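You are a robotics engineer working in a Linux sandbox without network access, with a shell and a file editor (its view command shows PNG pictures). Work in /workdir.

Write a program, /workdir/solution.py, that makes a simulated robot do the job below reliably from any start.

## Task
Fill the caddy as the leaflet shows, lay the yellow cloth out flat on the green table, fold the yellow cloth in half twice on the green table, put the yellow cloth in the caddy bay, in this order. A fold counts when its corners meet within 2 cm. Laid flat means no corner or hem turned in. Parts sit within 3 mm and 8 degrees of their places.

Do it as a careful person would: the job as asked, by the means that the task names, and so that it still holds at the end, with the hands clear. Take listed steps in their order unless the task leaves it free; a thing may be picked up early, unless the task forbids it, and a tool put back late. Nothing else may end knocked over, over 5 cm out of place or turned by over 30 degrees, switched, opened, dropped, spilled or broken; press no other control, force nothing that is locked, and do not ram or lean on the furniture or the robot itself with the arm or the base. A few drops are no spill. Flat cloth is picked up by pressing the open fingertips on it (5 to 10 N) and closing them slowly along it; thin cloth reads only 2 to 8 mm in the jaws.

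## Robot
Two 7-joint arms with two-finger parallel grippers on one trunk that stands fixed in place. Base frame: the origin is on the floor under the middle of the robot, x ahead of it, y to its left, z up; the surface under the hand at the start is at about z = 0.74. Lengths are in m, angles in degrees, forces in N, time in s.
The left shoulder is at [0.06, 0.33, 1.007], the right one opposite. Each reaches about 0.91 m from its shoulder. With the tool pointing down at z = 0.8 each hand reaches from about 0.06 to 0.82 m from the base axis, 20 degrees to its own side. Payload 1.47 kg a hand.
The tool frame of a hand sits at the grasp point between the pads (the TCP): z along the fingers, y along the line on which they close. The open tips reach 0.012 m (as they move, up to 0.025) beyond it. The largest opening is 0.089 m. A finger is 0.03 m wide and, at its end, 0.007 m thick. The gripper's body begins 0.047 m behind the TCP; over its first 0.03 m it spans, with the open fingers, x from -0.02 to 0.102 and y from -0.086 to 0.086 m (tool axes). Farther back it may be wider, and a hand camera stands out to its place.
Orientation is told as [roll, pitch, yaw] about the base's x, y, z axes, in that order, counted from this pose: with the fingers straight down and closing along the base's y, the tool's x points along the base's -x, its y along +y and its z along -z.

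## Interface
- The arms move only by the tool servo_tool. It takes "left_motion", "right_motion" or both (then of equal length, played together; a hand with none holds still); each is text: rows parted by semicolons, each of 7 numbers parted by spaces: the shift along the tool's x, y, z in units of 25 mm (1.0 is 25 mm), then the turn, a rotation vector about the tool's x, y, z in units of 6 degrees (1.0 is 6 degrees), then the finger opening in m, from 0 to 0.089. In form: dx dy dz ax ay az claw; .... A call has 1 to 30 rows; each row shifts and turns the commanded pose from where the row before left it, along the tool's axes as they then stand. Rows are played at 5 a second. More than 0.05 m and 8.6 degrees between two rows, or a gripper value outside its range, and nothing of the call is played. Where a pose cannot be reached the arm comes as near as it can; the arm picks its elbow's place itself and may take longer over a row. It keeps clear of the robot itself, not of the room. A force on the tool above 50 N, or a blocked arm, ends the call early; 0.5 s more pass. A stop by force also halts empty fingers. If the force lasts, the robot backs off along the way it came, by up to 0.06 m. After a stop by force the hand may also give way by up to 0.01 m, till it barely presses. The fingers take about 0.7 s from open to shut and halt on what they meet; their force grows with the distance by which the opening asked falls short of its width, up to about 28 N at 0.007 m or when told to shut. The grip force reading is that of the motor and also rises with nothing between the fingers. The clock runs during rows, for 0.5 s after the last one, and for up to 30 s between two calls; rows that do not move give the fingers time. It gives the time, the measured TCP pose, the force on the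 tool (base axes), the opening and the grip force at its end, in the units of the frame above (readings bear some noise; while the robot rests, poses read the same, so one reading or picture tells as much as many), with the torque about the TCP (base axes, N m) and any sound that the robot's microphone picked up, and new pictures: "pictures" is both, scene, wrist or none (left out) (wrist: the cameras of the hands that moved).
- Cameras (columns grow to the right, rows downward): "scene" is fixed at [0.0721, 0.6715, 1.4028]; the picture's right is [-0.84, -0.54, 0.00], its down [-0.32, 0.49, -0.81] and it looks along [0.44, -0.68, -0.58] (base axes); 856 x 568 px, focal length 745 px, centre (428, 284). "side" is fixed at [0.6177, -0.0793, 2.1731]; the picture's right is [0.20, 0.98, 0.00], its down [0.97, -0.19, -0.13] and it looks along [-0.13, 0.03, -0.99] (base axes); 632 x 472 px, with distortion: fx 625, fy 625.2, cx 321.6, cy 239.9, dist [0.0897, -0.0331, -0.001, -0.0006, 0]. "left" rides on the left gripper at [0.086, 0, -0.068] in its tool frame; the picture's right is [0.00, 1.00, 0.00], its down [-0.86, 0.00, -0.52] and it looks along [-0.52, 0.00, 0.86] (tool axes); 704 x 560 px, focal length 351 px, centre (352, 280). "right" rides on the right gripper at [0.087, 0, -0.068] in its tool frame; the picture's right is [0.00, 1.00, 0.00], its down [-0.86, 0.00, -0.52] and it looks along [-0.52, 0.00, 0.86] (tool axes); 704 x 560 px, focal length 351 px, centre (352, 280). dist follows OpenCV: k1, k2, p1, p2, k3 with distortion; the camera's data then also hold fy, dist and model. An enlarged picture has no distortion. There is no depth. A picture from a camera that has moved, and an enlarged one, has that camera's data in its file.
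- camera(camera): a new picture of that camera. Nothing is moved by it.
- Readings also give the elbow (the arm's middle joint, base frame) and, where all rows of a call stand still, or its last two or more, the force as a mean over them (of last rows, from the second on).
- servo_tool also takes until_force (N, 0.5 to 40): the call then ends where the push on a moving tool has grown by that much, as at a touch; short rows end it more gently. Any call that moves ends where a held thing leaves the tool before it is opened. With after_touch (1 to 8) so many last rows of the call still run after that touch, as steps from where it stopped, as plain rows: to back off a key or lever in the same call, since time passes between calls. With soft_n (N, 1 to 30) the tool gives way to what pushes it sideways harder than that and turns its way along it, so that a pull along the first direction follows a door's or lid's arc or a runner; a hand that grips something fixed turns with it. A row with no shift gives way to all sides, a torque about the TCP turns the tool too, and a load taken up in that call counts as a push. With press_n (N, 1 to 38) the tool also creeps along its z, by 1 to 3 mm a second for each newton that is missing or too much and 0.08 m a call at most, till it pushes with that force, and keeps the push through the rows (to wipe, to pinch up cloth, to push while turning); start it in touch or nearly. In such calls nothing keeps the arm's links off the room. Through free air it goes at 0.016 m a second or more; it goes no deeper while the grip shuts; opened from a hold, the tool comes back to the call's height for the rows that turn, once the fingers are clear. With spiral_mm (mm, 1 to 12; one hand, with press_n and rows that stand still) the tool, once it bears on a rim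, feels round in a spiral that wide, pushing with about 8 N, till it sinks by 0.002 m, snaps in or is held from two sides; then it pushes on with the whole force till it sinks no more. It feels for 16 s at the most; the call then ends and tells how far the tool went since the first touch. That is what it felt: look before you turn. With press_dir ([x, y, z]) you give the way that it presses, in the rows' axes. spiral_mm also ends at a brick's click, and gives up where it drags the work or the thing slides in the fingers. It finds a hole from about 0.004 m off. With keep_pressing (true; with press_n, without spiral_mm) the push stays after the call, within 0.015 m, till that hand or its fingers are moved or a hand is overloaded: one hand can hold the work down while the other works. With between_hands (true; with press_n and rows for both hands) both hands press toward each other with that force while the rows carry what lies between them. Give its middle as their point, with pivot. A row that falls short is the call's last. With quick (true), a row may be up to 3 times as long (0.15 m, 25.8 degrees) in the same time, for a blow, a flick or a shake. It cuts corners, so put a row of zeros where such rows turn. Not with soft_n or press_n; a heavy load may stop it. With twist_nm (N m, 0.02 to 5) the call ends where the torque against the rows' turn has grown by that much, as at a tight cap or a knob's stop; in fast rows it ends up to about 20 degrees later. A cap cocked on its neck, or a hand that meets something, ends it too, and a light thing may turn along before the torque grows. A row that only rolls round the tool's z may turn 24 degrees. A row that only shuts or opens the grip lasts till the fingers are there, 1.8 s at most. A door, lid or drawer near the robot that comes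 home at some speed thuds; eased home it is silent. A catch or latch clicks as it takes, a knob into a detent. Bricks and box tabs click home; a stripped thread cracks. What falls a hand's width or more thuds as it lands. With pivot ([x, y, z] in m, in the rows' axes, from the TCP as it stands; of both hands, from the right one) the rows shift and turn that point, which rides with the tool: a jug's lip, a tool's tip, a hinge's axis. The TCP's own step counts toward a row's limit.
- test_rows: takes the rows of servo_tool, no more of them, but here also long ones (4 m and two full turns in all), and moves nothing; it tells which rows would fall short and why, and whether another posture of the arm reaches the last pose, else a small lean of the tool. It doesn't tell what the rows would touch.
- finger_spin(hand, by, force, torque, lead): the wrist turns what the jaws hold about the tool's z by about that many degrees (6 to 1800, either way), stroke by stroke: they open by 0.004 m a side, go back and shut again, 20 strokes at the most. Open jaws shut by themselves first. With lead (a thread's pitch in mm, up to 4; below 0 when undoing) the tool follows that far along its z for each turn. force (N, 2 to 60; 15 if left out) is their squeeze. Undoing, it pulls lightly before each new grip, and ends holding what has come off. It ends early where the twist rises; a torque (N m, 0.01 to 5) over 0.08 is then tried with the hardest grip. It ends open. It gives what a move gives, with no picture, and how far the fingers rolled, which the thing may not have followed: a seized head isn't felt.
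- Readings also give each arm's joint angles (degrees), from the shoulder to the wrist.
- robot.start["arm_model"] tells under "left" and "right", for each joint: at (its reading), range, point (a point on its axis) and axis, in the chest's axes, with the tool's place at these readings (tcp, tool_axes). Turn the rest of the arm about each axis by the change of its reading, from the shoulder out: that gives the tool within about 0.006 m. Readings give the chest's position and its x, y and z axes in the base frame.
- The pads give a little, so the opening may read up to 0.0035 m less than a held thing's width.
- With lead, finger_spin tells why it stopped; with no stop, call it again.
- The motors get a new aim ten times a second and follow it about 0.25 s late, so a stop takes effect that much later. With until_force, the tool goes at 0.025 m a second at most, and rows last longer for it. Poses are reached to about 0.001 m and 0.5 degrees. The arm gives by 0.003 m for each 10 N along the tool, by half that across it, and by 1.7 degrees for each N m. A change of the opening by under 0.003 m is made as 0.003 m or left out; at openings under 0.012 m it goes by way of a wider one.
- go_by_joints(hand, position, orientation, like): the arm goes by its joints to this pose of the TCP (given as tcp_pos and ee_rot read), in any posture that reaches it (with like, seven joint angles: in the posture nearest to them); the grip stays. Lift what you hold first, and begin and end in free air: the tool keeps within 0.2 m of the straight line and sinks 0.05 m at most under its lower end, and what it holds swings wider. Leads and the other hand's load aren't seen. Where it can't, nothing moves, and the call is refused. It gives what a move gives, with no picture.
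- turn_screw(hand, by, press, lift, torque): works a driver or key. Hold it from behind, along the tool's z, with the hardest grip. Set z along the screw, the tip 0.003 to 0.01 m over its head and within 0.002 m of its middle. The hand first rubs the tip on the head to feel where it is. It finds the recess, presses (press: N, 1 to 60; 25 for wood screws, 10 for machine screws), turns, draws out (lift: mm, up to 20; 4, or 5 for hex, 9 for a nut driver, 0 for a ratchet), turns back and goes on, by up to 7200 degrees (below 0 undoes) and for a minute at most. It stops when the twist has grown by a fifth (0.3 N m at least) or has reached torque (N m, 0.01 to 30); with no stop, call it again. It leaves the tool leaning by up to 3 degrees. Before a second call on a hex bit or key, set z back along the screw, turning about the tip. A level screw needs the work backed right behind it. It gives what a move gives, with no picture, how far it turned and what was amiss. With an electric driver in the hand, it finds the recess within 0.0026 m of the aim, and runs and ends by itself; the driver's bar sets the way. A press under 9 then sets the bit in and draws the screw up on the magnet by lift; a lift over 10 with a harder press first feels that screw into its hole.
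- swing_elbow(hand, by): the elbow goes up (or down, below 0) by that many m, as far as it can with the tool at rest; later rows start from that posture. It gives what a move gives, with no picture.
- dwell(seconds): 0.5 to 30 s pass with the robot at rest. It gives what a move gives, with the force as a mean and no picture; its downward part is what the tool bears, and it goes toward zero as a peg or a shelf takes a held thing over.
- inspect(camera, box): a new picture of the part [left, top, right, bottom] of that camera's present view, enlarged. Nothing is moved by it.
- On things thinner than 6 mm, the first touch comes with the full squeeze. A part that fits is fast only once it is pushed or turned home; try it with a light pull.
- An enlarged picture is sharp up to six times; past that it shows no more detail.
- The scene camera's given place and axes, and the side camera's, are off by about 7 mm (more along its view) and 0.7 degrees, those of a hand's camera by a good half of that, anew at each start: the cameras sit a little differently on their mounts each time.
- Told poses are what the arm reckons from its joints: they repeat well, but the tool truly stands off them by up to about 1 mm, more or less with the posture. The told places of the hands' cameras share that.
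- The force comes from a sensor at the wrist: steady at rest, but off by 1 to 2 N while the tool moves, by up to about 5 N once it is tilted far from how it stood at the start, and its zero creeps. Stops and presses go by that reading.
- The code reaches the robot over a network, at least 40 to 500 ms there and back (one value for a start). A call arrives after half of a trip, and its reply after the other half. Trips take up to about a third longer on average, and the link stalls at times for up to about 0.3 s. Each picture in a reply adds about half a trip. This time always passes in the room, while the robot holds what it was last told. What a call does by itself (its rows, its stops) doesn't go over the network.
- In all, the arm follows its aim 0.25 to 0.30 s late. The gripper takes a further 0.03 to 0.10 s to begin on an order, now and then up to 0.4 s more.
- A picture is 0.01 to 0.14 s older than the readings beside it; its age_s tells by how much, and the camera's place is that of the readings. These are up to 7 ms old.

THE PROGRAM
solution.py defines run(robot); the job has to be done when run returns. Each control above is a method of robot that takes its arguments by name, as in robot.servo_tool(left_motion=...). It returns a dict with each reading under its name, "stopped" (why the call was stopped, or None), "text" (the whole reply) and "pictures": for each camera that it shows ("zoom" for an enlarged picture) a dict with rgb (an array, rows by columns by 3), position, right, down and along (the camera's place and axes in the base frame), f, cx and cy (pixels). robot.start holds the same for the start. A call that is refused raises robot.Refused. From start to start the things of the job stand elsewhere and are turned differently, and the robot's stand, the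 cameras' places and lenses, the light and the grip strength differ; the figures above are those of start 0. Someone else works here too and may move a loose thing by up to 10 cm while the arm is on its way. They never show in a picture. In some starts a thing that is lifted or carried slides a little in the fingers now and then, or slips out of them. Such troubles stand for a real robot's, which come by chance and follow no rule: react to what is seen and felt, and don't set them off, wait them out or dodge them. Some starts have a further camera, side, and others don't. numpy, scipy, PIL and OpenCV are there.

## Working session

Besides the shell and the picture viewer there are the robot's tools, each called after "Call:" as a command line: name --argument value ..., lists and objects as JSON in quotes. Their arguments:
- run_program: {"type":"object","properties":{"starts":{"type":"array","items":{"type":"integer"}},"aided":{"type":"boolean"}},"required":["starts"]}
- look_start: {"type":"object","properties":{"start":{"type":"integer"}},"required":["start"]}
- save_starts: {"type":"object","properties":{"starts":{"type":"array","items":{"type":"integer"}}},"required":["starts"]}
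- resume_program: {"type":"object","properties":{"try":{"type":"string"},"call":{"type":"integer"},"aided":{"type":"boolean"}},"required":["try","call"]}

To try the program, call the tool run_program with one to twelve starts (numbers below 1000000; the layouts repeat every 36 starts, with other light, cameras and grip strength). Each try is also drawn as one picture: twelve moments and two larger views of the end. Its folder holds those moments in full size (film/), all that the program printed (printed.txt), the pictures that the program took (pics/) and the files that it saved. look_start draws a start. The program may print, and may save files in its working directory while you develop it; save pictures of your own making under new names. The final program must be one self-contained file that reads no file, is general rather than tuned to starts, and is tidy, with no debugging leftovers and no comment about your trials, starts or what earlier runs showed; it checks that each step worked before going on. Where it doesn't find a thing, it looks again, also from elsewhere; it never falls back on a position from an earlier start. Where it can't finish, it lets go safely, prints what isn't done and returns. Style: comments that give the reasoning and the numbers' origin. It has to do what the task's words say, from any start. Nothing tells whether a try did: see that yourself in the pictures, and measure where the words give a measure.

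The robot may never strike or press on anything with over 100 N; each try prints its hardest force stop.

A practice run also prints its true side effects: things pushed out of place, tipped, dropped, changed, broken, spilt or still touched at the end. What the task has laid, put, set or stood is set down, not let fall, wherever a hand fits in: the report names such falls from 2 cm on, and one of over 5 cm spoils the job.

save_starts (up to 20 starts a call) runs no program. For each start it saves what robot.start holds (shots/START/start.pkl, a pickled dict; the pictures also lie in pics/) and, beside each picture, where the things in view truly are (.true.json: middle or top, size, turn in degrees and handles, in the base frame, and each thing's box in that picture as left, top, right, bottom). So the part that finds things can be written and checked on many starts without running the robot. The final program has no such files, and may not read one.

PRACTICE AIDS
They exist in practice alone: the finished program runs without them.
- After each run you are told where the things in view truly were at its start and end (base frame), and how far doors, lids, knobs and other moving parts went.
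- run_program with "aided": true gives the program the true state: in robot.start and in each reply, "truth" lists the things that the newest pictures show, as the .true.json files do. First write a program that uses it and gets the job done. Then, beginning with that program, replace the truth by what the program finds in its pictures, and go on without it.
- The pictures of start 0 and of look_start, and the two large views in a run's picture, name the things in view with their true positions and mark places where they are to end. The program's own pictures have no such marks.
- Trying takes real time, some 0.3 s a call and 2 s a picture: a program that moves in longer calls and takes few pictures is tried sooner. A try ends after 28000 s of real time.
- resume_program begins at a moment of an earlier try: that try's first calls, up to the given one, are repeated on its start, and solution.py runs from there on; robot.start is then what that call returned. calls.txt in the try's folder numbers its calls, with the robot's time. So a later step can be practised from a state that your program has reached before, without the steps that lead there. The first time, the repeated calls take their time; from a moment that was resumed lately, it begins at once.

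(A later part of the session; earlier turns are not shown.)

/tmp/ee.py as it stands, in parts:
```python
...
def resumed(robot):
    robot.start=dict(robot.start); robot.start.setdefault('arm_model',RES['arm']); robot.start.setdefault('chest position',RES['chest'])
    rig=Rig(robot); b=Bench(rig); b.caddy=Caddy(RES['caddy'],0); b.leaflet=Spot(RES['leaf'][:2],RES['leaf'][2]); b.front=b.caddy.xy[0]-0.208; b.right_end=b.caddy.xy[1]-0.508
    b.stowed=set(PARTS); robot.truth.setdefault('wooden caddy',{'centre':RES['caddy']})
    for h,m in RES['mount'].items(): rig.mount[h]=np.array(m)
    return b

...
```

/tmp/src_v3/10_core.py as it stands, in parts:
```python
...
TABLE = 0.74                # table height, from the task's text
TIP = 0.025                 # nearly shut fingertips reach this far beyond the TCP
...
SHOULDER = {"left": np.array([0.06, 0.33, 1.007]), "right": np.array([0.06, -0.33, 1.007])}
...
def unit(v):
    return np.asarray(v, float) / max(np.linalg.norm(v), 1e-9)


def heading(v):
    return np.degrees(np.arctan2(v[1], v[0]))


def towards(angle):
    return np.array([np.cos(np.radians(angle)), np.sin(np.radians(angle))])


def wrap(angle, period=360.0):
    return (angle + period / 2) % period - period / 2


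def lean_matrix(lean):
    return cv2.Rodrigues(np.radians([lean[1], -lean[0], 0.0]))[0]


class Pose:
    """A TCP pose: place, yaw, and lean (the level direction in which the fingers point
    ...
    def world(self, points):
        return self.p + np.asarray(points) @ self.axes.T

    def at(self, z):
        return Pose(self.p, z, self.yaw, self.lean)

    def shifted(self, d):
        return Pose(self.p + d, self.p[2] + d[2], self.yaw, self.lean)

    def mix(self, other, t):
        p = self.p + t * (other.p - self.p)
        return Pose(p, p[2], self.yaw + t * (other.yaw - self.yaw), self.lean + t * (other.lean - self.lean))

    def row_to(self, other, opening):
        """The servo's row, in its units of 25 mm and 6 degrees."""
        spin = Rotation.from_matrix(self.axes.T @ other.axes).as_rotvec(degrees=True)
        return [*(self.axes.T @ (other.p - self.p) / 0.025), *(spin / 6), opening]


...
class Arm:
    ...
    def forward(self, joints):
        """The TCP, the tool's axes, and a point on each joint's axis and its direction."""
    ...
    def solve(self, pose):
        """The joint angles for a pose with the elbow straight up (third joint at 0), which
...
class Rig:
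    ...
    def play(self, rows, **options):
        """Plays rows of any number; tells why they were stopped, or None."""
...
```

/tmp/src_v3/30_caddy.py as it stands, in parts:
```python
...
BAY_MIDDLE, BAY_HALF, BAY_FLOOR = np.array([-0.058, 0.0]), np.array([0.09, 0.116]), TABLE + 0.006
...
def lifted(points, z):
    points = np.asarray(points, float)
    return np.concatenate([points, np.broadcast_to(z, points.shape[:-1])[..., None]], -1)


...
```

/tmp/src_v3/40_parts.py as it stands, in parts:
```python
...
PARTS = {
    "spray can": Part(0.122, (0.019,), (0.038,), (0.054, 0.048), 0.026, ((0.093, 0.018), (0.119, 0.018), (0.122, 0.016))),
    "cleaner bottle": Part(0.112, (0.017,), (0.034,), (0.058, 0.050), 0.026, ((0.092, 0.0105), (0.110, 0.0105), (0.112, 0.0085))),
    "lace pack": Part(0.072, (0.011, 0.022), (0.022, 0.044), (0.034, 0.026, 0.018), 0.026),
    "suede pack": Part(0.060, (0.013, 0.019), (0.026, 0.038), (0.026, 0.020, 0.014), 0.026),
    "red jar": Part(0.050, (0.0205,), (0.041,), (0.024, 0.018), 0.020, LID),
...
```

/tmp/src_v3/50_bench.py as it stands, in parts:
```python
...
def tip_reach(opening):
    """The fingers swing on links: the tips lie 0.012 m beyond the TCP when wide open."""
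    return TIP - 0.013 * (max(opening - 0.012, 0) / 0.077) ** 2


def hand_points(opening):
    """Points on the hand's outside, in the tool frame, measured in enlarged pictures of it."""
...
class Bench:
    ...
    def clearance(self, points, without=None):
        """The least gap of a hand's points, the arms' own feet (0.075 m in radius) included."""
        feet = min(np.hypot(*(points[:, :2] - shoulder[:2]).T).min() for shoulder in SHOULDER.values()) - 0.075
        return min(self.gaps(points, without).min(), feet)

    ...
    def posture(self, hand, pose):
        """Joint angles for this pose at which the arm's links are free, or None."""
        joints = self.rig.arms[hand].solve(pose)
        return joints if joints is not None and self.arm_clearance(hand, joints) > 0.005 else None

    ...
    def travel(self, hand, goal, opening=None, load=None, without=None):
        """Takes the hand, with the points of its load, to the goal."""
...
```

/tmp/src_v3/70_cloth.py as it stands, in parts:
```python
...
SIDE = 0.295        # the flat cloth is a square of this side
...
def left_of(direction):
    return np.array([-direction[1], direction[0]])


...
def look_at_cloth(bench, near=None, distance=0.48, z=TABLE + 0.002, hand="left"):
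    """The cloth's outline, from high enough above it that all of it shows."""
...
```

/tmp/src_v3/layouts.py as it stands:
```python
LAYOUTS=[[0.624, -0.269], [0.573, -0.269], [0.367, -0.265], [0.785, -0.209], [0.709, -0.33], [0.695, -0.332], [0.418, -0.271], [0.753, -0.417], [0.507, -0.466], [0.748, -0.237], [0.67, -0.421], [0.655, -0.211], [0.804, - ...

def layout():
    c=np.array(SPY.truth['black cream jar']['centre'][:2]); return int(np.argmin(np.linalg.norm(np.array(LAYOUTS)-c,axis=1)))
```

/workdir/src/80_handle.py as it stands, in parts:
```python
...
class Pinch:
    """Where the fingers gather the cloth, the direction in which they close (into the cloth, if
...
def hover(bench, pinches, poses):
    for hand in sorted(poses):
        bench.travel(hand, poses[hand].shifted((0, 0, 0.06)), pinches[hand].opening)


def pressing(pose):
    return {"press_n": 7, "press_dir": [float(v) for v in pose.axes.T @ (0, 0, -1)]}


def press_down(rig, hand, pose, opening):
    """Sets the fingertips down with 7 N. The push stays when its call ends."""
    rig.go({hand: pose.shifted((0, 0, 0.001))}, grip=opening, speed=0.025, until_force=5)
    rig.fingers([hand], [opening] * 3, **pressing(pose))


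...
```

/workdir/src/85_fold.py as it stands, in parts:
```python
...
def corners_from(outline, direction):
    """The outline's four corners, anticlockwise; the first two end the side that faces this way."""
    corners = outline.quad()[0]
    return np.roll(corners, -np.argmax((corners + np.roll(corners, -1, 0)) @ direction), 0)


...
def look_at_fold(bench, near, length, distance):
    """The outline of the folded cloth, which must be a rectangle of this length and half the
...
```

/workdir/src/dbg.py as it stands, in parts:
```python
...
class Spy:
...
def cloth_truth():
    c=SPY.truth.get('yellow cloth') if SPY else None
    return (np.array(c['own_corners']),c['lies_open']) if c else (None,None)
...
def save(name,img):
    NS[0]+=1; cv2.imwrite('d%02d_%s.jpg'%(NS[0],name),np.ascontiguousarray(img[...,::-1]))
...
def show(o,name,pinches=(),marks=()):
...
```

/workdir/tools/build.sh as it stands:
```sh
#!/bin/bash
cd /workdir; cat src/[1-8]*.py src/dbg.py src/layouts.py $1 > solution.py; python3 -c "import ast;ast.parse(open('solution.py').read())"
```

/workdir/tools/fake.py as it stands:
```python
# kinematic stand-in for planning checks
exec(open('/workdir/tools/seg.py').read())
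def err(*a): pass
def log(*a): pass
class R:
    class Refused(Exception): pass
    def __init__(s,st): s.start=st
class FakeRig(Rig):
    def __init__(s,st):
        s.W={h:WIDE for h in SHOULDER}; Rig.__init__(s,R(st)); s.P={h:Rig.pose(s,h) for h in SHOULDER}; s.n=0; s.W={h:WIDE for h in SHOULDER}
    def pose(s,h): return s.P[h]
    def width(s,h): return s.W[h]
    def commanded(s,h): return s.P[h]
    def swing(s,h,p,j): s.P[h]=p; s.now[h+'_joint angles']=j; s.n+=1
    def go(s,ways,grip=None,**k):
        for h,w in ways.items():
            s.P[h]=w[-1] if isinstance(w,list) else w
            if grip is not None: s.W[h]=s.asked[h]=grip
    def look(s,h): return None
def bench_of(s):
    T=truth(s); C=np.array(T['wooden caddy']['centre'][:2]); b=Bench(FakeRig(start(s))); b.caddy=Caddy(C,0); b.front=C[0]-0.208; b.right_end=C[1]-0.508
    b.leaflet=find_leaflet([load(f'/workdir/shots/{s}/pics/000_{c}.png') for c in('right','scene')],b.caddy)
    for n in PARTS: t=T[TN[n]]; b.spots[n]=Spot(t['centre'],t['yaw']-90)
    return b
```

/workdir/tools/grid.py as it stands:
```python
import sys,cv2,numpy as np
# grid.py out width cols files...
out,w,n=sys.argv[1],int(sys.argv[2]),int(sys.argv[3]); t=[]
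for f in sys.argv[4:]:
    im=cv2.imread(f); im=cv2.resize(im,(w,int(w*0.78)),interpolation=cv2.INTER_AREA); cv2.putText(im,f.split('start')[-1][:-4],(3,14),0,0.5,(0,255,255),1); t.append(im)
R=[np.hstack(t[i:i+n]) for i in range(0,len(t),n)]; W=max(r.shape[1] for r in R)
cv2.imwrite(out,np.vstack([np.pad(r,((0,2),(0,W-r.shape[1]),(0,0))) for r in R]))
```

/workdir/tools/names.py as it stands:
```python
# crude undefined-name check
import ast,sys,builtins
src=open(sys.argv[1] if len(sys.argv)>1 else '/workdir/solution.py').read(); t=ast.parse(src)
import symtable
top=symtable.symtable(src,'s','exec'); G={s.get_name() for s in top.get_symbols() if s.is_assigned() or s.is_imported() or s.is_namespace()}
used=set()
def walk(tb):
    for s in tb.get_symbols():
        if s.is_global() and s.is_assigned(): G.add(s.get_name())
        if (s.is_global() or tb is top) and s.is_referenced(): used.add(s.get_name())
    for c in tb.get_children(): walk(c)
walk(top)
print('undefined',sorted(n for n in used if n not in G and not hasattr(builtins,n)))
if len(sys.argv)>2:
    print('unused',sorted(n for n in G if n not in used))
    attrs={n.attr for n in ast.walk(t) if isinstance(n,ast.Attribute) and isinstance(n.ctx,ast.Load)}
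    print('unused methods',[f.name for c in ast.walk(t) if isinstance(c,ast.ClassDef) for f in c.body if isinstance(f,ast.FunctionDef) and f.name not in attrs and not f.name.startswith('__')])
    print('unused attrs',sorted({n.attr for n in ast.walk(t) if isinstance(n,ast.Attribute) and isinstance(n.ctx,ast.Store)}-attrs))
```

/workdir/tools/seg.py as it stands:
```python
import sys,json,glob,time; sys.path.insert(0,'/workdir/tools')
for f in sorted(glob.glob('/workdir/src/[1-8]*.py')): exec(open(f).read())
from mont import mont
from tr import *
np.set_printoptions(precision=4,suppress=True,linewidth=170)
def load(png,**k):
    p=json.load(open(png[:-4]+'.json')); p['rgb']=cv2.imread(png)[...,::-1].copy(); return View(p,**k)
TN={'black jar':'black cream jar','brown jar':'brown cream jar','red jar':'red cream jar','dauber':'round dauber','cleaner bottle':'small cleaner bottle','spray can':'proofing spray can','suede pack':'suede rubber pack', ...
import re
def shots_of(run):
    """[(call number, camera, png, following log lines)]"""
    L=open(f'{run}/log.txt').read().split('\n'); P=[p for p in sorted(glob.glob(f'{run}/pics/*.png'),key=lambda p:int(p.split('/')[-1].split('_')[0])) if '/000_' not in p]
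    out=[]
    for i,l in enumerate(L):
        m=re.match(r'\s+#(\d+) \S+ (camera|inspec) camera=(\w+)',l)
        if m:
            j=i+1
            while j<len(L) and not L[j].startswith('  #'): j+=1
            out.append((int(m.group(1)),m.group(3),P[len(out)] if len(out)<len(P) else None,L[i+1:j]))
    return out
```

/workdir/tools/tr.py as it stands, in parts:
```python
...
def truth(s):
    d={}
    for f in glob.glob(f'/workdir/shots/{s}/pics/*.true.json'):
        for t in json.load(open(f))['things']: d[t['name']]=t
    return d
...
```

```bash
cd /workdir && cat > /tmp/k.py <<'E'
exec(open('/workdir/tools/fake.py').read())
import sys
TH=float(sys.argv[1])
def pose_of(f,y,sl,yaw):
    # tool direction: lean TH in the closing plane (x-z), then slant about the closing line
    c,s=towards(TH); d=np.array([s,0,-c])*np.cos(np.radians(sl))+np.array([0,np.sin(np.radians(sl)),0]); across=np.array([c,0,s])
    lean=unit(d[:2])*np.degrees(np.arccos(-d[2])); a=lean_matrix(lean).T@across
    p=Pose((0,0),0,yaw+wrap(heading(a)-90-yaw,180),lean); return p.shifted(np.array([f+0.005,y,TABLE])-p.world((0,0,TIP)))
seen=set()
for s in range(36):
    b=bench_of(s); b.stowed=set(PARTS); b.spots={}; f=b.front; cy=b.caddy.xy[1]
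    key=tuple(b.caddy.xy.round(2).tolist())
    if key in seen: continue
    seen.add(key); out=[]
    for hand in('left','right'):
      for y in np.arange(cy+0.22,cy+0.71,0.06):
        r=None
        for sl in(0,10,-10,20,-20,30,-30):
          for yaw in((90,270) if hand=='left' else (-90,-270)):
            p=pose_of(f,y,sl,yaw); j=b.rig.arms[hand].solve(p)
            if j is not None and r is None:
                pts=b.rig.arms[hand].forward(j)[2]; w=pts[4]; fl=p.world((0,0,-0.22))
                foot=min(np.hypot(*(fl-sh)[:2]) for sh in SHOULDER.values())
                if j[3]<163 and foot>0.19 and abs(j[4])<85 and abs(j[5])>15 and fl[0]>0.0+0.12*(abs(fl[1])<0.15): r='%s%.2f:%d/%.0f/%.0f'%(hand[0],y,sl,j[4],j[5])
        if r: out.append(r)
    print(s,key,' '.join(out))
E
for t in 30 20; do echo TH $t; python3 /tmp/k.py $t; done
```

```text
TH 30
0 (0.48, -0.06) l0.16:20/-61/41 l0.46:-30/55/49 l0.52:-20/58/42 l0.58:-10/65/35 l0.64:0/76/27 r0.16:0/-53/37
1 (0.43, 0.09) l0.49:-30/44/53 l0.55:-20/48/46 l0.61:-20/44/49 l0.67:-20/40/53 l0.73:0/60/34 l0.79:0/54/38
2 (0.53, -0.01) l0.21:30/-63/47 l0.45:-30/63/47 l0.51:-10/82/28 l0.57:-10/71/32 l0.63:0/82/24 l0.69:0/72/27 r0.21:10/-64/26 r0.27:20/-75/18
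3 (0.53, 0.04) l0.44:-30/65/46 l0.50:-10/84/28 l0.56:-10/73/31 l0.62:0/84/24 l0.68:0/73/27 l0.74:0/65/30 r0.26:20/-77/18
5 (0.58, -0.06) l0.16:20/-71/37 l0.22:20/-82/33 l0.28:30/-81/41 l0.40:-30/77/43 l0.46:-20/78/35 l0.52:-10/84/27 l0.58:10/-38/-30 l0.64:0/82/22 r0.16:0/-54/34 r0.22:0/-47/39 r0.28:0/-41/46 r0.34:0/-35/55 r0.40:10/-34/49 r0.46:30/-37/23
6 (0.53, -0.06) l0.16:10/-84/28 l0.22:30/-65/46 l0.46:-30/62/48 l0.52:-10/80/29 l0.58:-10/70/32 l0.64:0/80/25 r0.16:0/-54/35 r0.22:10/-62/27 r0.28:20/-73/19
8 (0.53, -0.11) l0.11:10/-75/31 l0.17:20/-69/39 l0.23:30/-66/46 l0.47:-20/72/37 l0.53:-10/78/30 l0.59:-10/68/33 r0.11:0/-60/32 r0.17:0/-53/36 r0.23:10/-60/27 r0.29:20/-70/19
16 (0.43, -0.01) l0.51:-30/42/54 l0.57:-20/47/47 l0.63:-20/43/51 l0.69:0/64/33
18 (0.58, -0.11) l0.11:10/-78/28 l0.17:20/-73/37 l0.23:20/-84/33 l0.29:30/-83/41 l0.41:-30/75/43 l0.47:-20/76/35 l0.53:-10/82/27 l0.59:10/-42/-30 r0.11:0/-61/30 r0.17:0/-53/34 r0.23:0/-46/40 r0.29:0/-40/47 r0.35:0/-34/58 r0.41:20/-40/30
20 (0.53, -0.16) l0.06:10/-67/34 l0.12:10/-76/30 l0.18:20/-70/38 l0.24:30/-68/45 l0.42:-30/68/45 l0.48:-20/70/38 l0.54:-10/76/30 r0.06:0/-67/29 r0.12:0/-59/32 r0.18:0/-52/37 r0.24:10/-59/28
21 (0.48, -0.16) l0.06:0/-82/26 l0.12:10/-70/33 l0.18:30/-53/50 l0.48:-30/53/50 l0.54:-10/70/33 r0.06:0/-65/31 r0.12:0/-57/35 r0.18:10/-68/27 r0.24:20/-82/20
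22 (0.63, -0.31) l-0.09:0/-63/27 l-0.03:0/-73/23 l0.03:0/-84/19 l0.09:10/-76/28 l0.15:20/-72/36 l0.21:20/-82/32 l0.27:30/-81/41 l0.39:-30/81/41 r-0.09:-10/-76/28 r-0.03:0/-84/19 r0.03:0/-73/23 r0.09:0/-63/27 r0.15:0/-55/31 r0.21:0/-47/37 r0.27:0/-41/44 r0.33:0/-35/54 r0.39:20/-39/27
25 (0.58, -0.16) l0.06:10/-70/31 l0.12:10/-80/28 l0.18:20/-75/36 l0.24:30/-73/44 l0.42:-30/73/44 l0.48:-20/75/36 l0.54:-10/80/28 r0.06:0/-68/27 r0.12:0/-60/31 r0.18:0/-52/35 r0.24:0/-45/41 r0.30:0/-39/48 r0.36:0/-33/61 r0.42:20/-38/32
28 (0.48, -0.01) l0.21:30/-56/49 l0.45:-30/56/49 l0.51:-20/59/42 l0.57:-10/66/34 l0.63:0/77/27 l0.69:-10/53/41
29 (0.53, -0.21) l0.01:0/-78/25 l0.07:10/-68/33 l0.13:10/-78/30 l0.19:20/-72/37 l0.43:-30/66/46 l0.49:-20/69/39 r0.01:0/-75/26 r0.07:0/-66/29 r0.13:0/-58/33 r0.19:0/-51/38 r0.25:10/-57/29
31 (0.63, -0.06) l0.16:20/-74/36 l0.22:20/-84/32 l0.28:30/-83/40 l0.40:-30/79/41 l0.46:-20/81/33 l0.52:-20/70/37 l0.58:10/-33/-27 l0.64:0/82/20 r0.16:0/-54/32 r0.22:0/-46/38 r0.28:0/-40/45 r0.34:0/-34/57 r0.40:20/-37/29
32 (0.63, -0.01) l0.21:20/-82/32 l0.27:30/-81/41 l0.39:-30/81/41 l0.45:-20/82/32 l0.51:-20/72/36 l0.57:10/-30/-28 l0.63:0/84/19 l0.69:0/73/23 r0.21:0/-47/37 r0.27:0/-41/44 r0.33:0/-35/55 r0.39:20/-39/27
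34 (0.58, -0.01) l0.21:20/-80/34 l0.27:30/-79/42 l0.39:-30/79/42 l0.45:-20/80/34 l0.51:-20/70/38 l0.57:-10/75/30 l0.63:0/84/22 l0.69:0/73/25 r0.21:0/-49/38 r0.27:0/-42/44 r0.33:0/-36/53 r0.39:10/-35/46 r0.45:30/-41/20
TH 20
0 (0.48, -0.06) l0.16:20/-49/38 l0.22:30/-49/45 l0.46:-30/47/47 l0.52:-20/47/39 l0.58:0/67/17 l0.64:0/57/20 r0.16:0/-37/33 r0.22:10/-42/23
1 (0.43, 0.09) l0.49:-30/37/50 l0.55:-20/39/42 l0.61:0/59/21 l0.67:0/52/24 l0.73:-10/34/41 l0.79:0/39/32
2 (0.53, -0.01) l0.21:20/-60/33 l0.45:-20/60/33 l0.51:-10/62/23 l0.57:-10/53/27 l0.63:0/59/18 l0.69:0/50/22 r0.21:0/-32/37 r0.27:0/-28/44 r0.33:20/-35/18 r0.45:30/-22/19
3 (0.53, 0.04) l0.26:30/-61/41 l0.44:-30/54/44 l0.50:-10/63/23 l0.56:-10/55/27 l0.62:0/61/17 l0.68:0/52/21 l0.74:0/44/25 r0.26:0/-28/43 r0.32:10/-28/33 r0.38:20/-28/24 r0.44:20/-20/38
5 (0.58, -0.06) l0.16:10/-64/21 l0.22:10/-75/17 l0.28:20/-75/26 l0.34:30/-79/35 l0.40:-20/71/28 l0.46:-10/71/18 l0.52:-10/61/23 l0.58:-10/53/27 l0.64:0/56/17 r0.16:0/-35/32 r0.22:0/-30/38 r0.28:0/-26/46 r0.34:0/-22/59 r0.40:20/-20/30 r0.46:30/-13/26
6 (0.53, -0.06) l0.16:10/-63/23 l0.22:30/-54/44 l0.40:-30/61/41 l0.46:-20/59/33 l0.52:-10/60/24 l0.58:-10/52/28 l0.64:0/58/18 r0.16:0/-36/32 r0.22:0/-31/38 r0.28:10/-32/28 r0.34:20/-33/19 r0.46:30/-20/21
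8 (0.53, -0.11) l0.11:10/-56/26 l0.17:20/-54/35 l0.23:30/-56/43 l0.41:-30/59/42 l0.47:-20/57/34 l0.53:-10/59/25 l0.59:0/66/15 r0.11:0/-41/28 r0.17:0/-35/33 r0.23:0/-31/39 r0.29:10/-31/29 r0.35:20/-32/20 r0.47:30/-19/24
16 (0.43, -0.01) l0.51:-30/35/51 l0.57:-10/46/32 l0.63:0/56/22 l0.69:0/49/25
18 (0.58, -0.11) l0.11:10/-57/25 l0.17:10/-66/21 l0.23:10/-77/16 l0.29:20/-77/25 l0.35:30/-82/34 l0.41:-20/70/28 l0.47:-10/69/19 l0.53:-10/59/23 l0.59:-10/51/28 r0.11:0/-39/27 r0.17:0/-34/33 r0.23:0/-29/39 r0.29:0/-25/48 r0.35:0/-21/63 r0.41:20/-19/32
20 (0.53, -0.16) l0.06:0/-64/16 l0.12:10/-57/25 l0.18:20/-56/35 l0.24:30/-57/43 l0.42:-30/57/43 l0.48:-20/56/35 l0.54:-10/57/25 r0.06:0/-47/24 r0.12:0/-40/28 r0.18:0/-34/34 r0.24:0/-30/40 r0.30:10/-30/31 r0.36:20/-30/21
21 (0.48, -0.16) l0.06:0/-63/18 l0.12:10/-54/27 l0.18:30/-44/48 l0.48:-30/44/48 l0.54:-10/54/27 r0.06:0/-47/25 r0.12:0/-40/29 r0.18:0/-35/35
22 (0.63, -0.31) l-0.09:0/-39/25 l-0.03:0/-45/20 l0.03:0/-53/16 l0.09:10/-53/26 l0.15:10/-61/21 l0.21:10/-70/17 l0.27:20/-72/26 l0.33:20/-83/22 l0.39:-20/72/26 r-0.09:-10/-53/26 r-0.03:0/-53/16 r0.03:0/-45/20 r0.09:0/-39/25 r0.15:0/-34/31 r0.21:0/-29/38 r0.27:0/-25/46 r0.33:0/-21/60 r0.39:20/-16/31
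25 (0.58, -0.16) l0.06:10/-50/28 l0.12:10/-58/24 l0.18:10/-67/20 l0.24:10/-79/15 l0.30:20/-80/24 l0.36:-20/80/24 l0.42:-10/79/15 l0.48:-10/67/20 l0.54:-10/58/24 r0.06:0/-45/23 r0.12:0/-39/28 r0.18:0/-33/34 r0.24:0/-29/41 r0.30:0/-25/50 r0.36:10/-22/41 r0.42:20/-18/35
28 (0.48, -0.01) l0.21:30/-48/46 l0.45:-30/48/46 l0.51:-20/48/38 l0.57:0/68/16 l0.63:0/59/20 l0.69:0/51/23 r0.21:10/-43/22
29 (0.53, -0.21) l0.01:0/-56/19 l0.07:0/-66/15 l0.13:10/-59/25 l0.19:20/-57/34 l0.25:30/-59/42 l0.43:-30/56/43 l0.49:-20/54/35 r0.01:0/-53/20 r0.07:0/-45/25 r0.13:0/-39/29 r0.19:0/-34/35 r0.25:0/-29/42 r0.31:10/-29/32 r0.37:20/-29/23
31 (0.63, -0.06) l0.16:10/-62/21 l0.22:10/-72/16 l0.28:20/-74/25 l0.34:-20/82/22 l0.40:-20/71/27 l0.46:-10/68/18 l0.52:-10/59/22 l0.58:-10/52/26 l0.64:0/52/16 r0.16:0/-33/32 r0.22:0/-28/39 r0.28:0/-24/48 r0.34:10/-21/40 r0.40:20/-15/34
32 (0.63, -0.01) l0.21:10/-70/17 l0.27:20/-72/26 l0.33:20/-83/22 l0.39:-20/72/26 l0.45:-10/70/17 l0.51:-10/61/21 l0.57:-10/53/26 l0.63:0/53/16 l0.69:0/45/20 r0.21:0/-29/38 r0.27:0/-25/46 r0.33:0/-21/61 r0.39:20/-16/31
34 (0.58, -0.01) l0.21:10/-73/18 l0.27:20/-73/27 l0.33:30/-77/35 l0.39:-20/73/27 l0.45:-10/73/18 l0.51:-10/63/22 l0.57:-10/54/26 l0.63:0/57/16 l0.69:0/49/21 r0.21:0/-31/37 r0.27:0/-27/45 r0.33:0/-23/56 r0.39:10/-20/50 r0.45:30/-14/22
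```

```bash
cd /workdir && cat > /tmp/lib.py <<'E'
def C(bench,tag,hand='left',pic=True):
    v=bench.rig.look(hand); pic and save(tag,v.rgb[::-1,::-1] if v.axes[2,1]>0 or 1 else v.rgb); c=cloth_truth()[0]; log('  C',tag,c.round(3).tolist()); return c
def G(c): iu=np.triu_indices(4,1); return '%.0f(%.0f)'%(1000*np.linalg.norm(c[:,None]-c,axis=2)[iu].max(),1000*np.linalg.norm(c[:,None,:2]-c[:,:2],axis=2)[iu].max())
def tipped(yaw, facing, tilt, slant):
    """orientation: jaws close in the upright plane of direction `facing` (deg)"""
    f=towards(facing); cos,sin=towards(tilt)
    fingers=lifted(sin*f,-cos)*towards(slant)[0]+lifted(left_of(f),0)*towards(slant)[1]
    lean=unit(fingers[:2])*np.degrees(np.arccos(-fingers[2]))
    return Pose((0,0),0,yaw+wrap(heading(lean_matrix(lean).T@lifted(cos*f,sin))-90-yaw,180),lean)
def rear_at(pose,facing,opening,xy,z,slant):
    """the leading corner of the rear finger's inner face at this place"""
    side=np.sign(pose.axes[:2,1]@towards(facing))
    corner=(0.015*np.sign(-pose.axes[2,0])*min(abs(slant)/5,1),-side*opening/2,tip_reach(opening))
    tip=pose.world(corner); mid=pose.world((0,-side*opening/2,tip_reach(opening))); n=left_of(towards(facing))
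    return pose.shifted(lifted(xy,z)-tip+lifted(((tip-mid)[:2]@n)*n,0))
def glide(rig,hand,stations,speed=0.03):
    rows=[]; a,wa=rig.commanded(hand),rig.asked[hand]
    for b,wb in stations:
        n=int(np.ceil(max(np.linalg.norm(b.p-a.p)/(speed/5),abs(wb-wa)/0.008,np.hypot(b.yaw-a.yaw,np.linalg.norm(b.lean-a.lean))/6,1)))
        rows+=[a.mix(b,i/n).row_to(a.mix(b,(i+1)/n),wa+(wb-wa)*i/n) for i in range(n)]; a,wa=b,wb
    rig.aim[hand]=a; rig.asked[hand]=wa
    return rig.play({hand:rows+[[0]*6+[wa]]})
def slide(bench,xy,across,moves,yaw=180):
    rig=bench.rig; p=Pinch(xy,across,0.08); pose=p.pose(bench,'left',yaw); hover(bench,{'left':p},{'left':pose})
    rig.go({'left':pose.shifted((0,0,0.02))}); press_down(rig,'left',pose,0.08); z=rig.pose('left').p[2]
    rig.go({'left':[Pose(q,z,pose.yaw+t) for q,t in moves]},speed=0.06,settle=1,**{**pressing(pose),'press_n':5}); log('  SLID',rig.pose('left').p,moves[-1])
    rig.go({'left':rig.pose('left').shifted((0,0,0.05))}); return C(bench,'slid')
def scoop(bench,y,L,yaw,TH,SL,W=0.072):
    rig=bench.rig; o=tipped(yaw,0,TH,SL); f=bench.front; at=lambda x,z,w:(rear_at(o,0,w,(f+x,y),TABLE+z,SL),w)
    bench.travel('left',at(-L-0.012,0.035,W)[0],W)
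    glide(rig,'left',[at(-L-0.012,-0.022,W)],0.06); C(bench,'dip')
    glide(rig,'left',[at(-0.013,-0.022,W),at(-0.004,0,W-0.015),at(0,0.005,W-0.025)]); C(bench,'under')
    glide(rig,'left',[at(0,0.006,0.014)]); rig.fingers(['left'],[0.0]); print('w%.1f'%(1000*rig.width('left')),end=' '); C(bench,'shut')
    return o
def fold2(bench,o,Y,TH,SL,L=0.024,t=0.01,TE=-15):
    rig=bench.rig; a,b,c,d=corners_from(o,towards(-90)); m=(a+b+c+d)/4; along=unit(c+d-a-b); f=bench.front; turn=wrap(180-heading(along))
    slide(bench,m,along,[((f+0.17,Y),turn),((f+SIDE/2-L,Y),turn)],180)
    o=look_at_cloth(bench,np.array([f+0.12,Y]),0.42); show(o,'over'); q=corners_from(o,towards(180)); log('OVER',q,f)
    far=(q[2]+q[3])/2; y=(q[0]+q[1])[1]/2+t; L=f-(q[0]+q[1])[0]/2; print('L%.0f'%(1000*L),end=' ')
    yaw=scoop(bench,y,L,270,TH,SL).yaw
    held=0.02; first=np.array([f,y]); last=far+(-held,t); R=SIDE/2-held; way=[]
    for u,h in((0.04,0.25),(0.15,0.56),(0.5,0.78),(0.8,0.52),(0.97,0.16),(1,0)):
        way.append(rear_at(tipped(yaw,0,TH+(TE-TH)*min(1,1.2*u),SL),0,0,first+u*(last-first),TABLE+max(h*R,0.012),SL))
    rig.go({'left':way[:3]},speed=0.1,settle=1); C(bench,'arch'); rig.go({'left':way[3:]},speed=0.1,settle=1); print('laid',G(C(bench,'laid')),end=' ')
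    rig.fingers(['left'],[0.014]*3); rig.go({'left':rig.commanded('left').shifted((0.015,0,0))},grip=0.04,speed=0.05,settle=1); print('open',G(C(bench,'open')),end=' ')
    rig.go({'left':rig.commanded('left').shifted((0.025,0,0.002))},speed=0.05);rig.go({'left':rig.commanded('left').shifted((0,0,0.05))})
    return look_at_fold(bench,far-(0.074,0),SIDE/2,0.3)
def tobay(bench,o,Y,TH,SL,rot,L=0.024,t=0.01,TE=15):
    rig=bench.rig; caddy=bench.caddy; a,b,c,d=corners_from(o,towards(180)); m=(a+b+c+d)/4; f=bench.front
    across=unit(a-b) if not rot else unit(d-a); turn=wrap(90-heading(across),180) if not rot else rot+wrap(-heading(across),180)
    slide(bench,m,across,[((f+0.11,Y),turn),((f+SIDE/4-L,Y),turn)],180 if not rot else 135)
    o=look_at_cloth(bench,np.array([f+0.06,Y]),0.32,TABLE+0.004); show(o,'over'); q=corners_from(o,towards(180)); y=(q[0]+q[1])[1]/2+t; L=f-(q[0]+q[1])[0]/2; print('L%.0f'%(1000*L),G(cloth_truth()[0]),end=' ')
    yaw=scoop(bench,y,L,90,TH,SL).yaw; print('shut',G(cloth_truth()[0]),end=' ')
    P=lambda xy,h,fa,th:rear_at(tipped(yaw+fa,fa,th,SL),fa,0,xy,TABLE+h,SL); B=lambda yy:caddy.world(BAY_MIDDLE+(-t,yy))
    way=[P((f+0.03,y),0.08,0,TH),P((f+0.13,y-0.02),0.17,20,TE),P((f+0.15,(y+B(0.2)[1])/2),0.17,70,TE)]+[P(B(yy),h,90,TE) for yy,h in((0.17,0.15),(0.09,0.12),(0.0,0.06),(-0.04,0.028),(-0.055,0.014))]
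    rig.go({'left':way[:3]},speed=0.12,settle=1); print('hang',G(C(bench,'hang')),end=' '); rig.go({'left':way[3:]},speed=0.1,settle=1); print('laid',G(C(bench,'laid')),end=' ')
    rig.fingers(['left'],[0.014]*3); rig.go({'left':rig.commanded('left').shifted((0,-0.013,0.004))},grip=0.04,speed=0.05,settle=1); print('open',G(C(bench,'open')),end=' ')
    rig.go({'left':rig.commanded('left').shifted((0,-0.015,0.002))},speed=0.05);rig.go({'left':rig.commanded('left').shifted((0,0,0.06))})
    return look_at_fold(bench,caddy.world(BAY_MIDDLE),SIDE/2,0.34)
E
cat > /tmp/e.py <<'E'
def run(robot):
    global SPY
    SPY=robot=Spy(robot); bench=resumed(robot); rig=bench.rig
    o=look_at_fold(bench,np.array([bench.front+0.135,bench.caddy.xy[1]+0.335]),SIDE,0.4)
    o=fold2(bench,o,0.52,30,-20); o=tobay(bench,o,0.52,30,-20,90)
E
cat /tmp/res14.py /tmp/lib.py /tmp/e.py > /tmp/ee.py; tools/build.sh /tmp/ee.py; python3 tools/names.py
cat > /tmp/k2.py <<'E'
exec(open('/workdir/tools/fake.py').read()); exec(open('/tmp/lib.py').read())
b=bench_of(14); b.stowed=set(PARTS); b.spots={}; f=b.front; print(f, truth(14)['green table'])
for yaw in(90,270):
  o=tipped(yaw,0,30,-20); print(o.yaw,o.lean,o.axes[:,1])
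  for x,z,w in((-.036,.035,.072),(-.036,-.022,.072),(-.013,-.022,.072),(-.004,0,.057),(0,.006,.014)):
    p=rear_at(o,0,w,(f+x,0.53),TABLE+z,-20); pts=p.world(hand_points(w)); on=pts[:,0]>f
    print(p.p.round(3),b.posture('left',p) is not None and b.posture('left',p).round(0),'%.4f'%(pts[on,2].min()-TABLE),'%.3f'%b.clearance(pts))
for fa,th in((0,30),(20,15),(70,15),(90,15)):
  o=tipped(90+fa,fa,th,-20); p=rear_at(o,fa,0,b.caddy.world(BAY_MIDDLE+(-.01,-.055)),TABLE+0.014,-20); print(fa,o.yaw,b.posture('left',p),b.clearance(p.world(hand_points(0.04))))
E
python3 /tmp/k2.py
```

```text
undefined ['F2', 'LEAST', 'ROUNDS']
0.32200000000000006 {'name': 'green table', 'top': [0.67, 0.13, 0.74], 'size': [1.28, 0.68], 'yaw': -90.0}
84.58995331556807 [ 28.7264 -20.9111] [-0.866  0.    -0.5  ]
[0.307 0.536 0.811] False 0.0710 0.140
[0.307 0.536 0.754] False 0.0140 0.140
[0.33  0.536 0.754] False 0.0140 0.158
[0.33  0.537 0.775] False 0.0285 0.159
[0.314 0.539 0.774] False 0.0130 0.147
264.5899533155681 [ 28.7264 -20.9111] [0.866 0.    0.5  ]
[0.307 0.536 0.811] [-58.  -6.   0. 156.  53.  47. -17.] 0.0710 0.180
[0.307 0.536 0.754] [-56.   7.   0. 154.  63.  40. -29.] 0.0140 0.180
[0.33  0.536 0.754] [-53.   9.   0. 152.  66.  40. -27.] 0.0140 0.192
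[0.33  0.537 0.775] [-53.   4.   0. 152.  61.  41. -23.] 0.0285 0.194
[0.314 0.539 0.774] [-56.   3.   0. 154.  60.  42. -24.] 0.0130 0.186
0 84.58995331556807 [ 52.9278  27.3511   0.     136.2277  29.0916 -20.3059 -73.0384] 0.00792128314761234
20 107.34036212881244 [ 40.6562  24.4298   0.     128.0624 -42.1679   3.8108   9.5522] 0.02285725068035538
70 157.34036212881244 [ 50.8649  28.349    0.     114.8375 -43.2236  34.1226  63.984 ] 0.01984180194983798
90 177.34036212881244 [ 53.1228  32.7575   0.     105.9658 -35.3754  46.4341  76.3926] 0.017921621690092038
```

```bash
cd /workdir && python3 - <<'E'
s=open('/tmp/lib.py').read()
i=s.index("    yaw=scoop(bench,y,L,90")
s=s[:i]+'''    yaw=scoop(bench,y,L,270,TH,SL).yaw; print('shut',G(cloth_truth()[0]),end=' ')
    P=lambda xy,h,fa,th,sl:rear_at(tipped(yaw+fa,fa,th,sl),fa,0,xy,TABLE+h,sl); B=lambda yy:caddy.world(BAY_MIDDLE+(t,yy))
    way=[P((f+0.03,y),0.08,0,TH,SL),P((f+0.13,y-0.02),0.19,-20,TE,SL/2),P((f+0.15,(y+B(0.2)[1])/2),0.19,-70,TE,0)]+[P(B(yy),h,-90+SL,TE,0) for yy,h in((-0.1,0.19),(-0.09,0.14),(-0.06,0.115),(0,0.065),(0.04,0.028),(0.055,0.014))]
    rig.go({'left':way[:4]},speed=0.12,settle=3); print('hang',G(C(bench,'hang')),end=' '); rig.go({'left':way[4:]},speed=0.1,settle=1); print('laid',G(C(bench,'laid')),end=' '); u=-towards(-90+SL)
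    rig.fingers(['left'],[0.014]*3); rig.go({'left':rig.commanded('left').shifted(lifted(0.013*u,0.004))},grip=0.04,speed=0.05,settle=1); print('open',G(C(bench,'open')),end=' ')
    rig.go({'left':rig.commanded('left').shifted(lifted(0.015*u,0.002))},speed=0.05);rig.go({'left':rig.commanded('left').shifted((0,0,0.06))})
    return look_at_fold(bench,caddy.world(BAY_MIDDLE),SIDE/2,0.34)
'''
open('/tmp/lib.py','w').write(s)
E
cat /tmp/res14.py /tmp/lib.py /tmp/e.py > /tmp/ee.py; tools/build.sh /tmp/ee.py; python3 tools/names.py
```

```text
undefined ['F2', 'LEAST', 'ROUNDS']
```

Call:
resume_program --try "035_start14" --call 143 --aided true

```text
start 14: the program ran to its end; ended at 326 s after 70 calls; force stops 0; side effects: none; picture: runs/038_start14/film.png
truly, at the start (base frame, m): black cream jar middle [0.661, -0.271, 0.765], turned -38.0 degrees; brown cream jar middle [0.631, -0.355, 0.765], turned -106.0 degrees; red cream jar middle [0.378, -0.352, 0.765], turned 23.0 degrees; round dauber middle [0.471, -0.246, 0.775], turned -168.0 degrees; small cleaner bottle middle [0.373, -0.243, 0.796], turned -170.0 degrees; proofing spray can middle [0.726, -0.138, 0.801], turned -99.0 degrees; suede rubber pack middle [0.566, -0.211, 0.77], turned 170.0 degrees; lace pack middle [0.468, -0.309, 0.776], turned -11.0 degrees; yellow cloth middle [0.538, 0.337, 0.759], its own corners [[0.616, 0.367, 0.744], [0.564, 0.304, 0.741], [0.577, 0.262, 0.744], [0.477, 0.453, 0.741]], 21% lying open; green table top [0.67, 0.13, 0.74], turned -90.0 degrees; caddy bay top [0.472, -0.01, 0.746], turned -90.0 degrees; wooden caddy middle [0.53, -0.01, 0.758], turned -90.0 degrees
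truly, at the end (base frame, m): black cream jar middle [0.661, -0.271, 0.765], turned -38.0 degrees; brown cream jar middle [0.631, -0.355, 0.765], turned -106.0 degrees; red cream jar middle [0.378, -0.352, 0.765], turned 23.0 degrees; round dauber middle [0.471, -0.246, 0.775], turned -168.0 degrees; small cleaner bottle middle [0.373, -0.243, 0.796], turned -170.0 degrees; proofing spray can middle [0.726, -0.138, 0.801], turned -99.0 degrees; suede rubber pack middle [0.566, -0.211, 0.77], turned 170.0 degrees; lace pack middle [0.468, -0.309, 0.776], turned -11.0 degrees; yellow cloth middle [0.474, 0.006, 0.754], its own corners [[0.54, 0.075, 0.757], [0.535, 0.074, 0.766], [0.533, 0.078, 0.747], [0.535, 0.078, 0.749]], 23% lying open; green table top [0.67, 0.13, 0.74], turned -90.0 degrees; caddy bay top [0.472, -0.006, 0.746], turned -91.0 degrees; wooden caddy middle [0.53, -0.006, 0.758], turned -91.0 degrees; leaflet middle [0.87, -0.028, 0.873], turned -90.0 degrees
F1 4/6 (4) L17 w2.8 laid 22(10) open 12(10) F2 12 (10) L26 15(11) w14.0 shut 24(12) hang 35(17) laid 37(21) open 19(8) BAY 20 (4)
```

```bash
cd /workdir; R=$(ls -d runs/*_start14 | tail -1); python3 tools/grid.py v/a.jpg 380 5 $(ls $R/d*.jpg | tail -n +2); grep -E "  C |STATE|OVER|SLID|STOP|short" $R/log.txt | cut -c1-220
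```

```text
STATE F1 0.0431 0.0021 True [0.2958 0.148  0.2931 0.1449] 3d [0.0036 0.0065] 2d [0.0036 0.0041] [[0.539, 0.481, 0.746], [0.54, 0.477, 0.741], [0.539, 0.181, 0.742], [0.542, 0.183, 0.742]]
  #7 229.2 servo_ until_force=5 l n4 p[0.4666, 0.3299, 0.7579] r[0.0, -0.1, -179.6] F[-1.1, 0.1, 2.0] w0.0799 g0 j7=-1 e[0.18 0.33 1.28] STOP stopped in row 4 (left hand): the force on the tool changed by as much as was 
  SLID [0.447  0.5204 0.7573] ((np.float64(0.4455), 0.52), np.float64(89.44228270633806))
  C slid [[0.299, 0.595, 0.74], [0.304, 0.596, 0.736], [0.598, 0.593, 0.742], [0.595, 0.595, 0.742]]
OVER [[0.3015 0.594 ]
  C dip [[0.299, 0.595, 0.74], [0.304, 0.596, 0.736], [0.598, 0.593, 0.742], [0.595, 0.595, 0.742]]
  C under [[0.302, 0.587, 0.747], [0.303, 0.589, 0.742], [0.598, 0.593, 0.742], [0.595, 0.595, 0.742]]
  C shut [[0.303, 0.591, 0.758], [0.304, 0.59, 0.751], [0.598, 0.593, 0.742], [0.595, 0.595, 0.742]]
  C arch [[0.451, 0.595, 0.86], [0.434, 0.593, 0.852], [0.598, 0.593, 0.742], [0.595, 0.595, 0.742]]
  C laid [[0.6, 0.59, 0.762], [0.59, 0.59, 0.76], [0.6, 0.593, 0.741], [0.599, 0.595, 0.742]]
  C open [[0.603, 0.594, 0.742], [0.593, 0.596, 0.748], [0.6, 0.593, 0.741], [0.599, 0.595, 0.741]]
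STATE F2 0.0219 0.0034 True [0.1455 0.1491 0.1478 0.1504] 3d [0.0118] 2d [0.0102] [[0.603, 0.594, 0.742], [0.593, 0.596, 0.748], [0.6, 0.593, 0.741], [0.599, 0.595, 0.741]]
  #40 282.8 servo_ until_force=5 l n4 p[0.5284, 0.5218, 0.7601] r[0.0, 0.1, 90.4] F[-1.2, -0.1, 2.1] w0.0797 g0 j7=-112 e[0.22 0.4  1.25] STOP stopped in row 4 (left hand): the force on the tool changed by as much as was
  SLID [0.3725 0.5209 0.7593] ((np.float64(0.37175), 0.52), np.float64(89.67384793742877))
  C slid [[0.302, 0.597, 0.737], [0.298, 0.587, 0.744], [0.305, 0.595, 0.733], [0.303, 0.593, 0.733]]
  C dip [[0.302, 0.597, 0.737], [0.298, 0.587, 0.744], [0.305, 0.595, 0.733], [0.303, 0.593, 0.733]]
  C under [[0.306, 0.593, 0.763], [0.309, 0.585, 0.776], [0.307, 0.592, 0.759], [0.306, 0.59, 0.76]]
  C shut [[0.302, 0.592, 0.763], [0.313, 0.587, 0.783], [0.304, 0.591, 0.761], [0.302, 0.588, 0.762]]
  C hang [[0.53, -0.111, 0.97], [0.523, -0.115, 0.975], [0.53, -0.099, 0.945], [0.522, -0.104, 0.965]]
  C laid [[0.525, 0.042, 0.8], [0.518, 0.037, 0.804], [0.53, 0.054, 0.773], [0.519, 0.053, 0.79]]
  C open [[0.539, 0.073, 0.757], [0.534, 0.072, 0.766], [0.531, 0.075, 0.747], [0.534, 0.075, 0.749]]
STATE BAY 0.0200 0.0108 True [0.1527 0.1585 0.1477 0.1154] 3d [0.0195] 2d [0.0045] [[0.54, 0.075, 0.757], [0.535, 0.074, 0.766], [0.533, 0.078, 0.747], [0.535, 0.078, 0.749]]
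```

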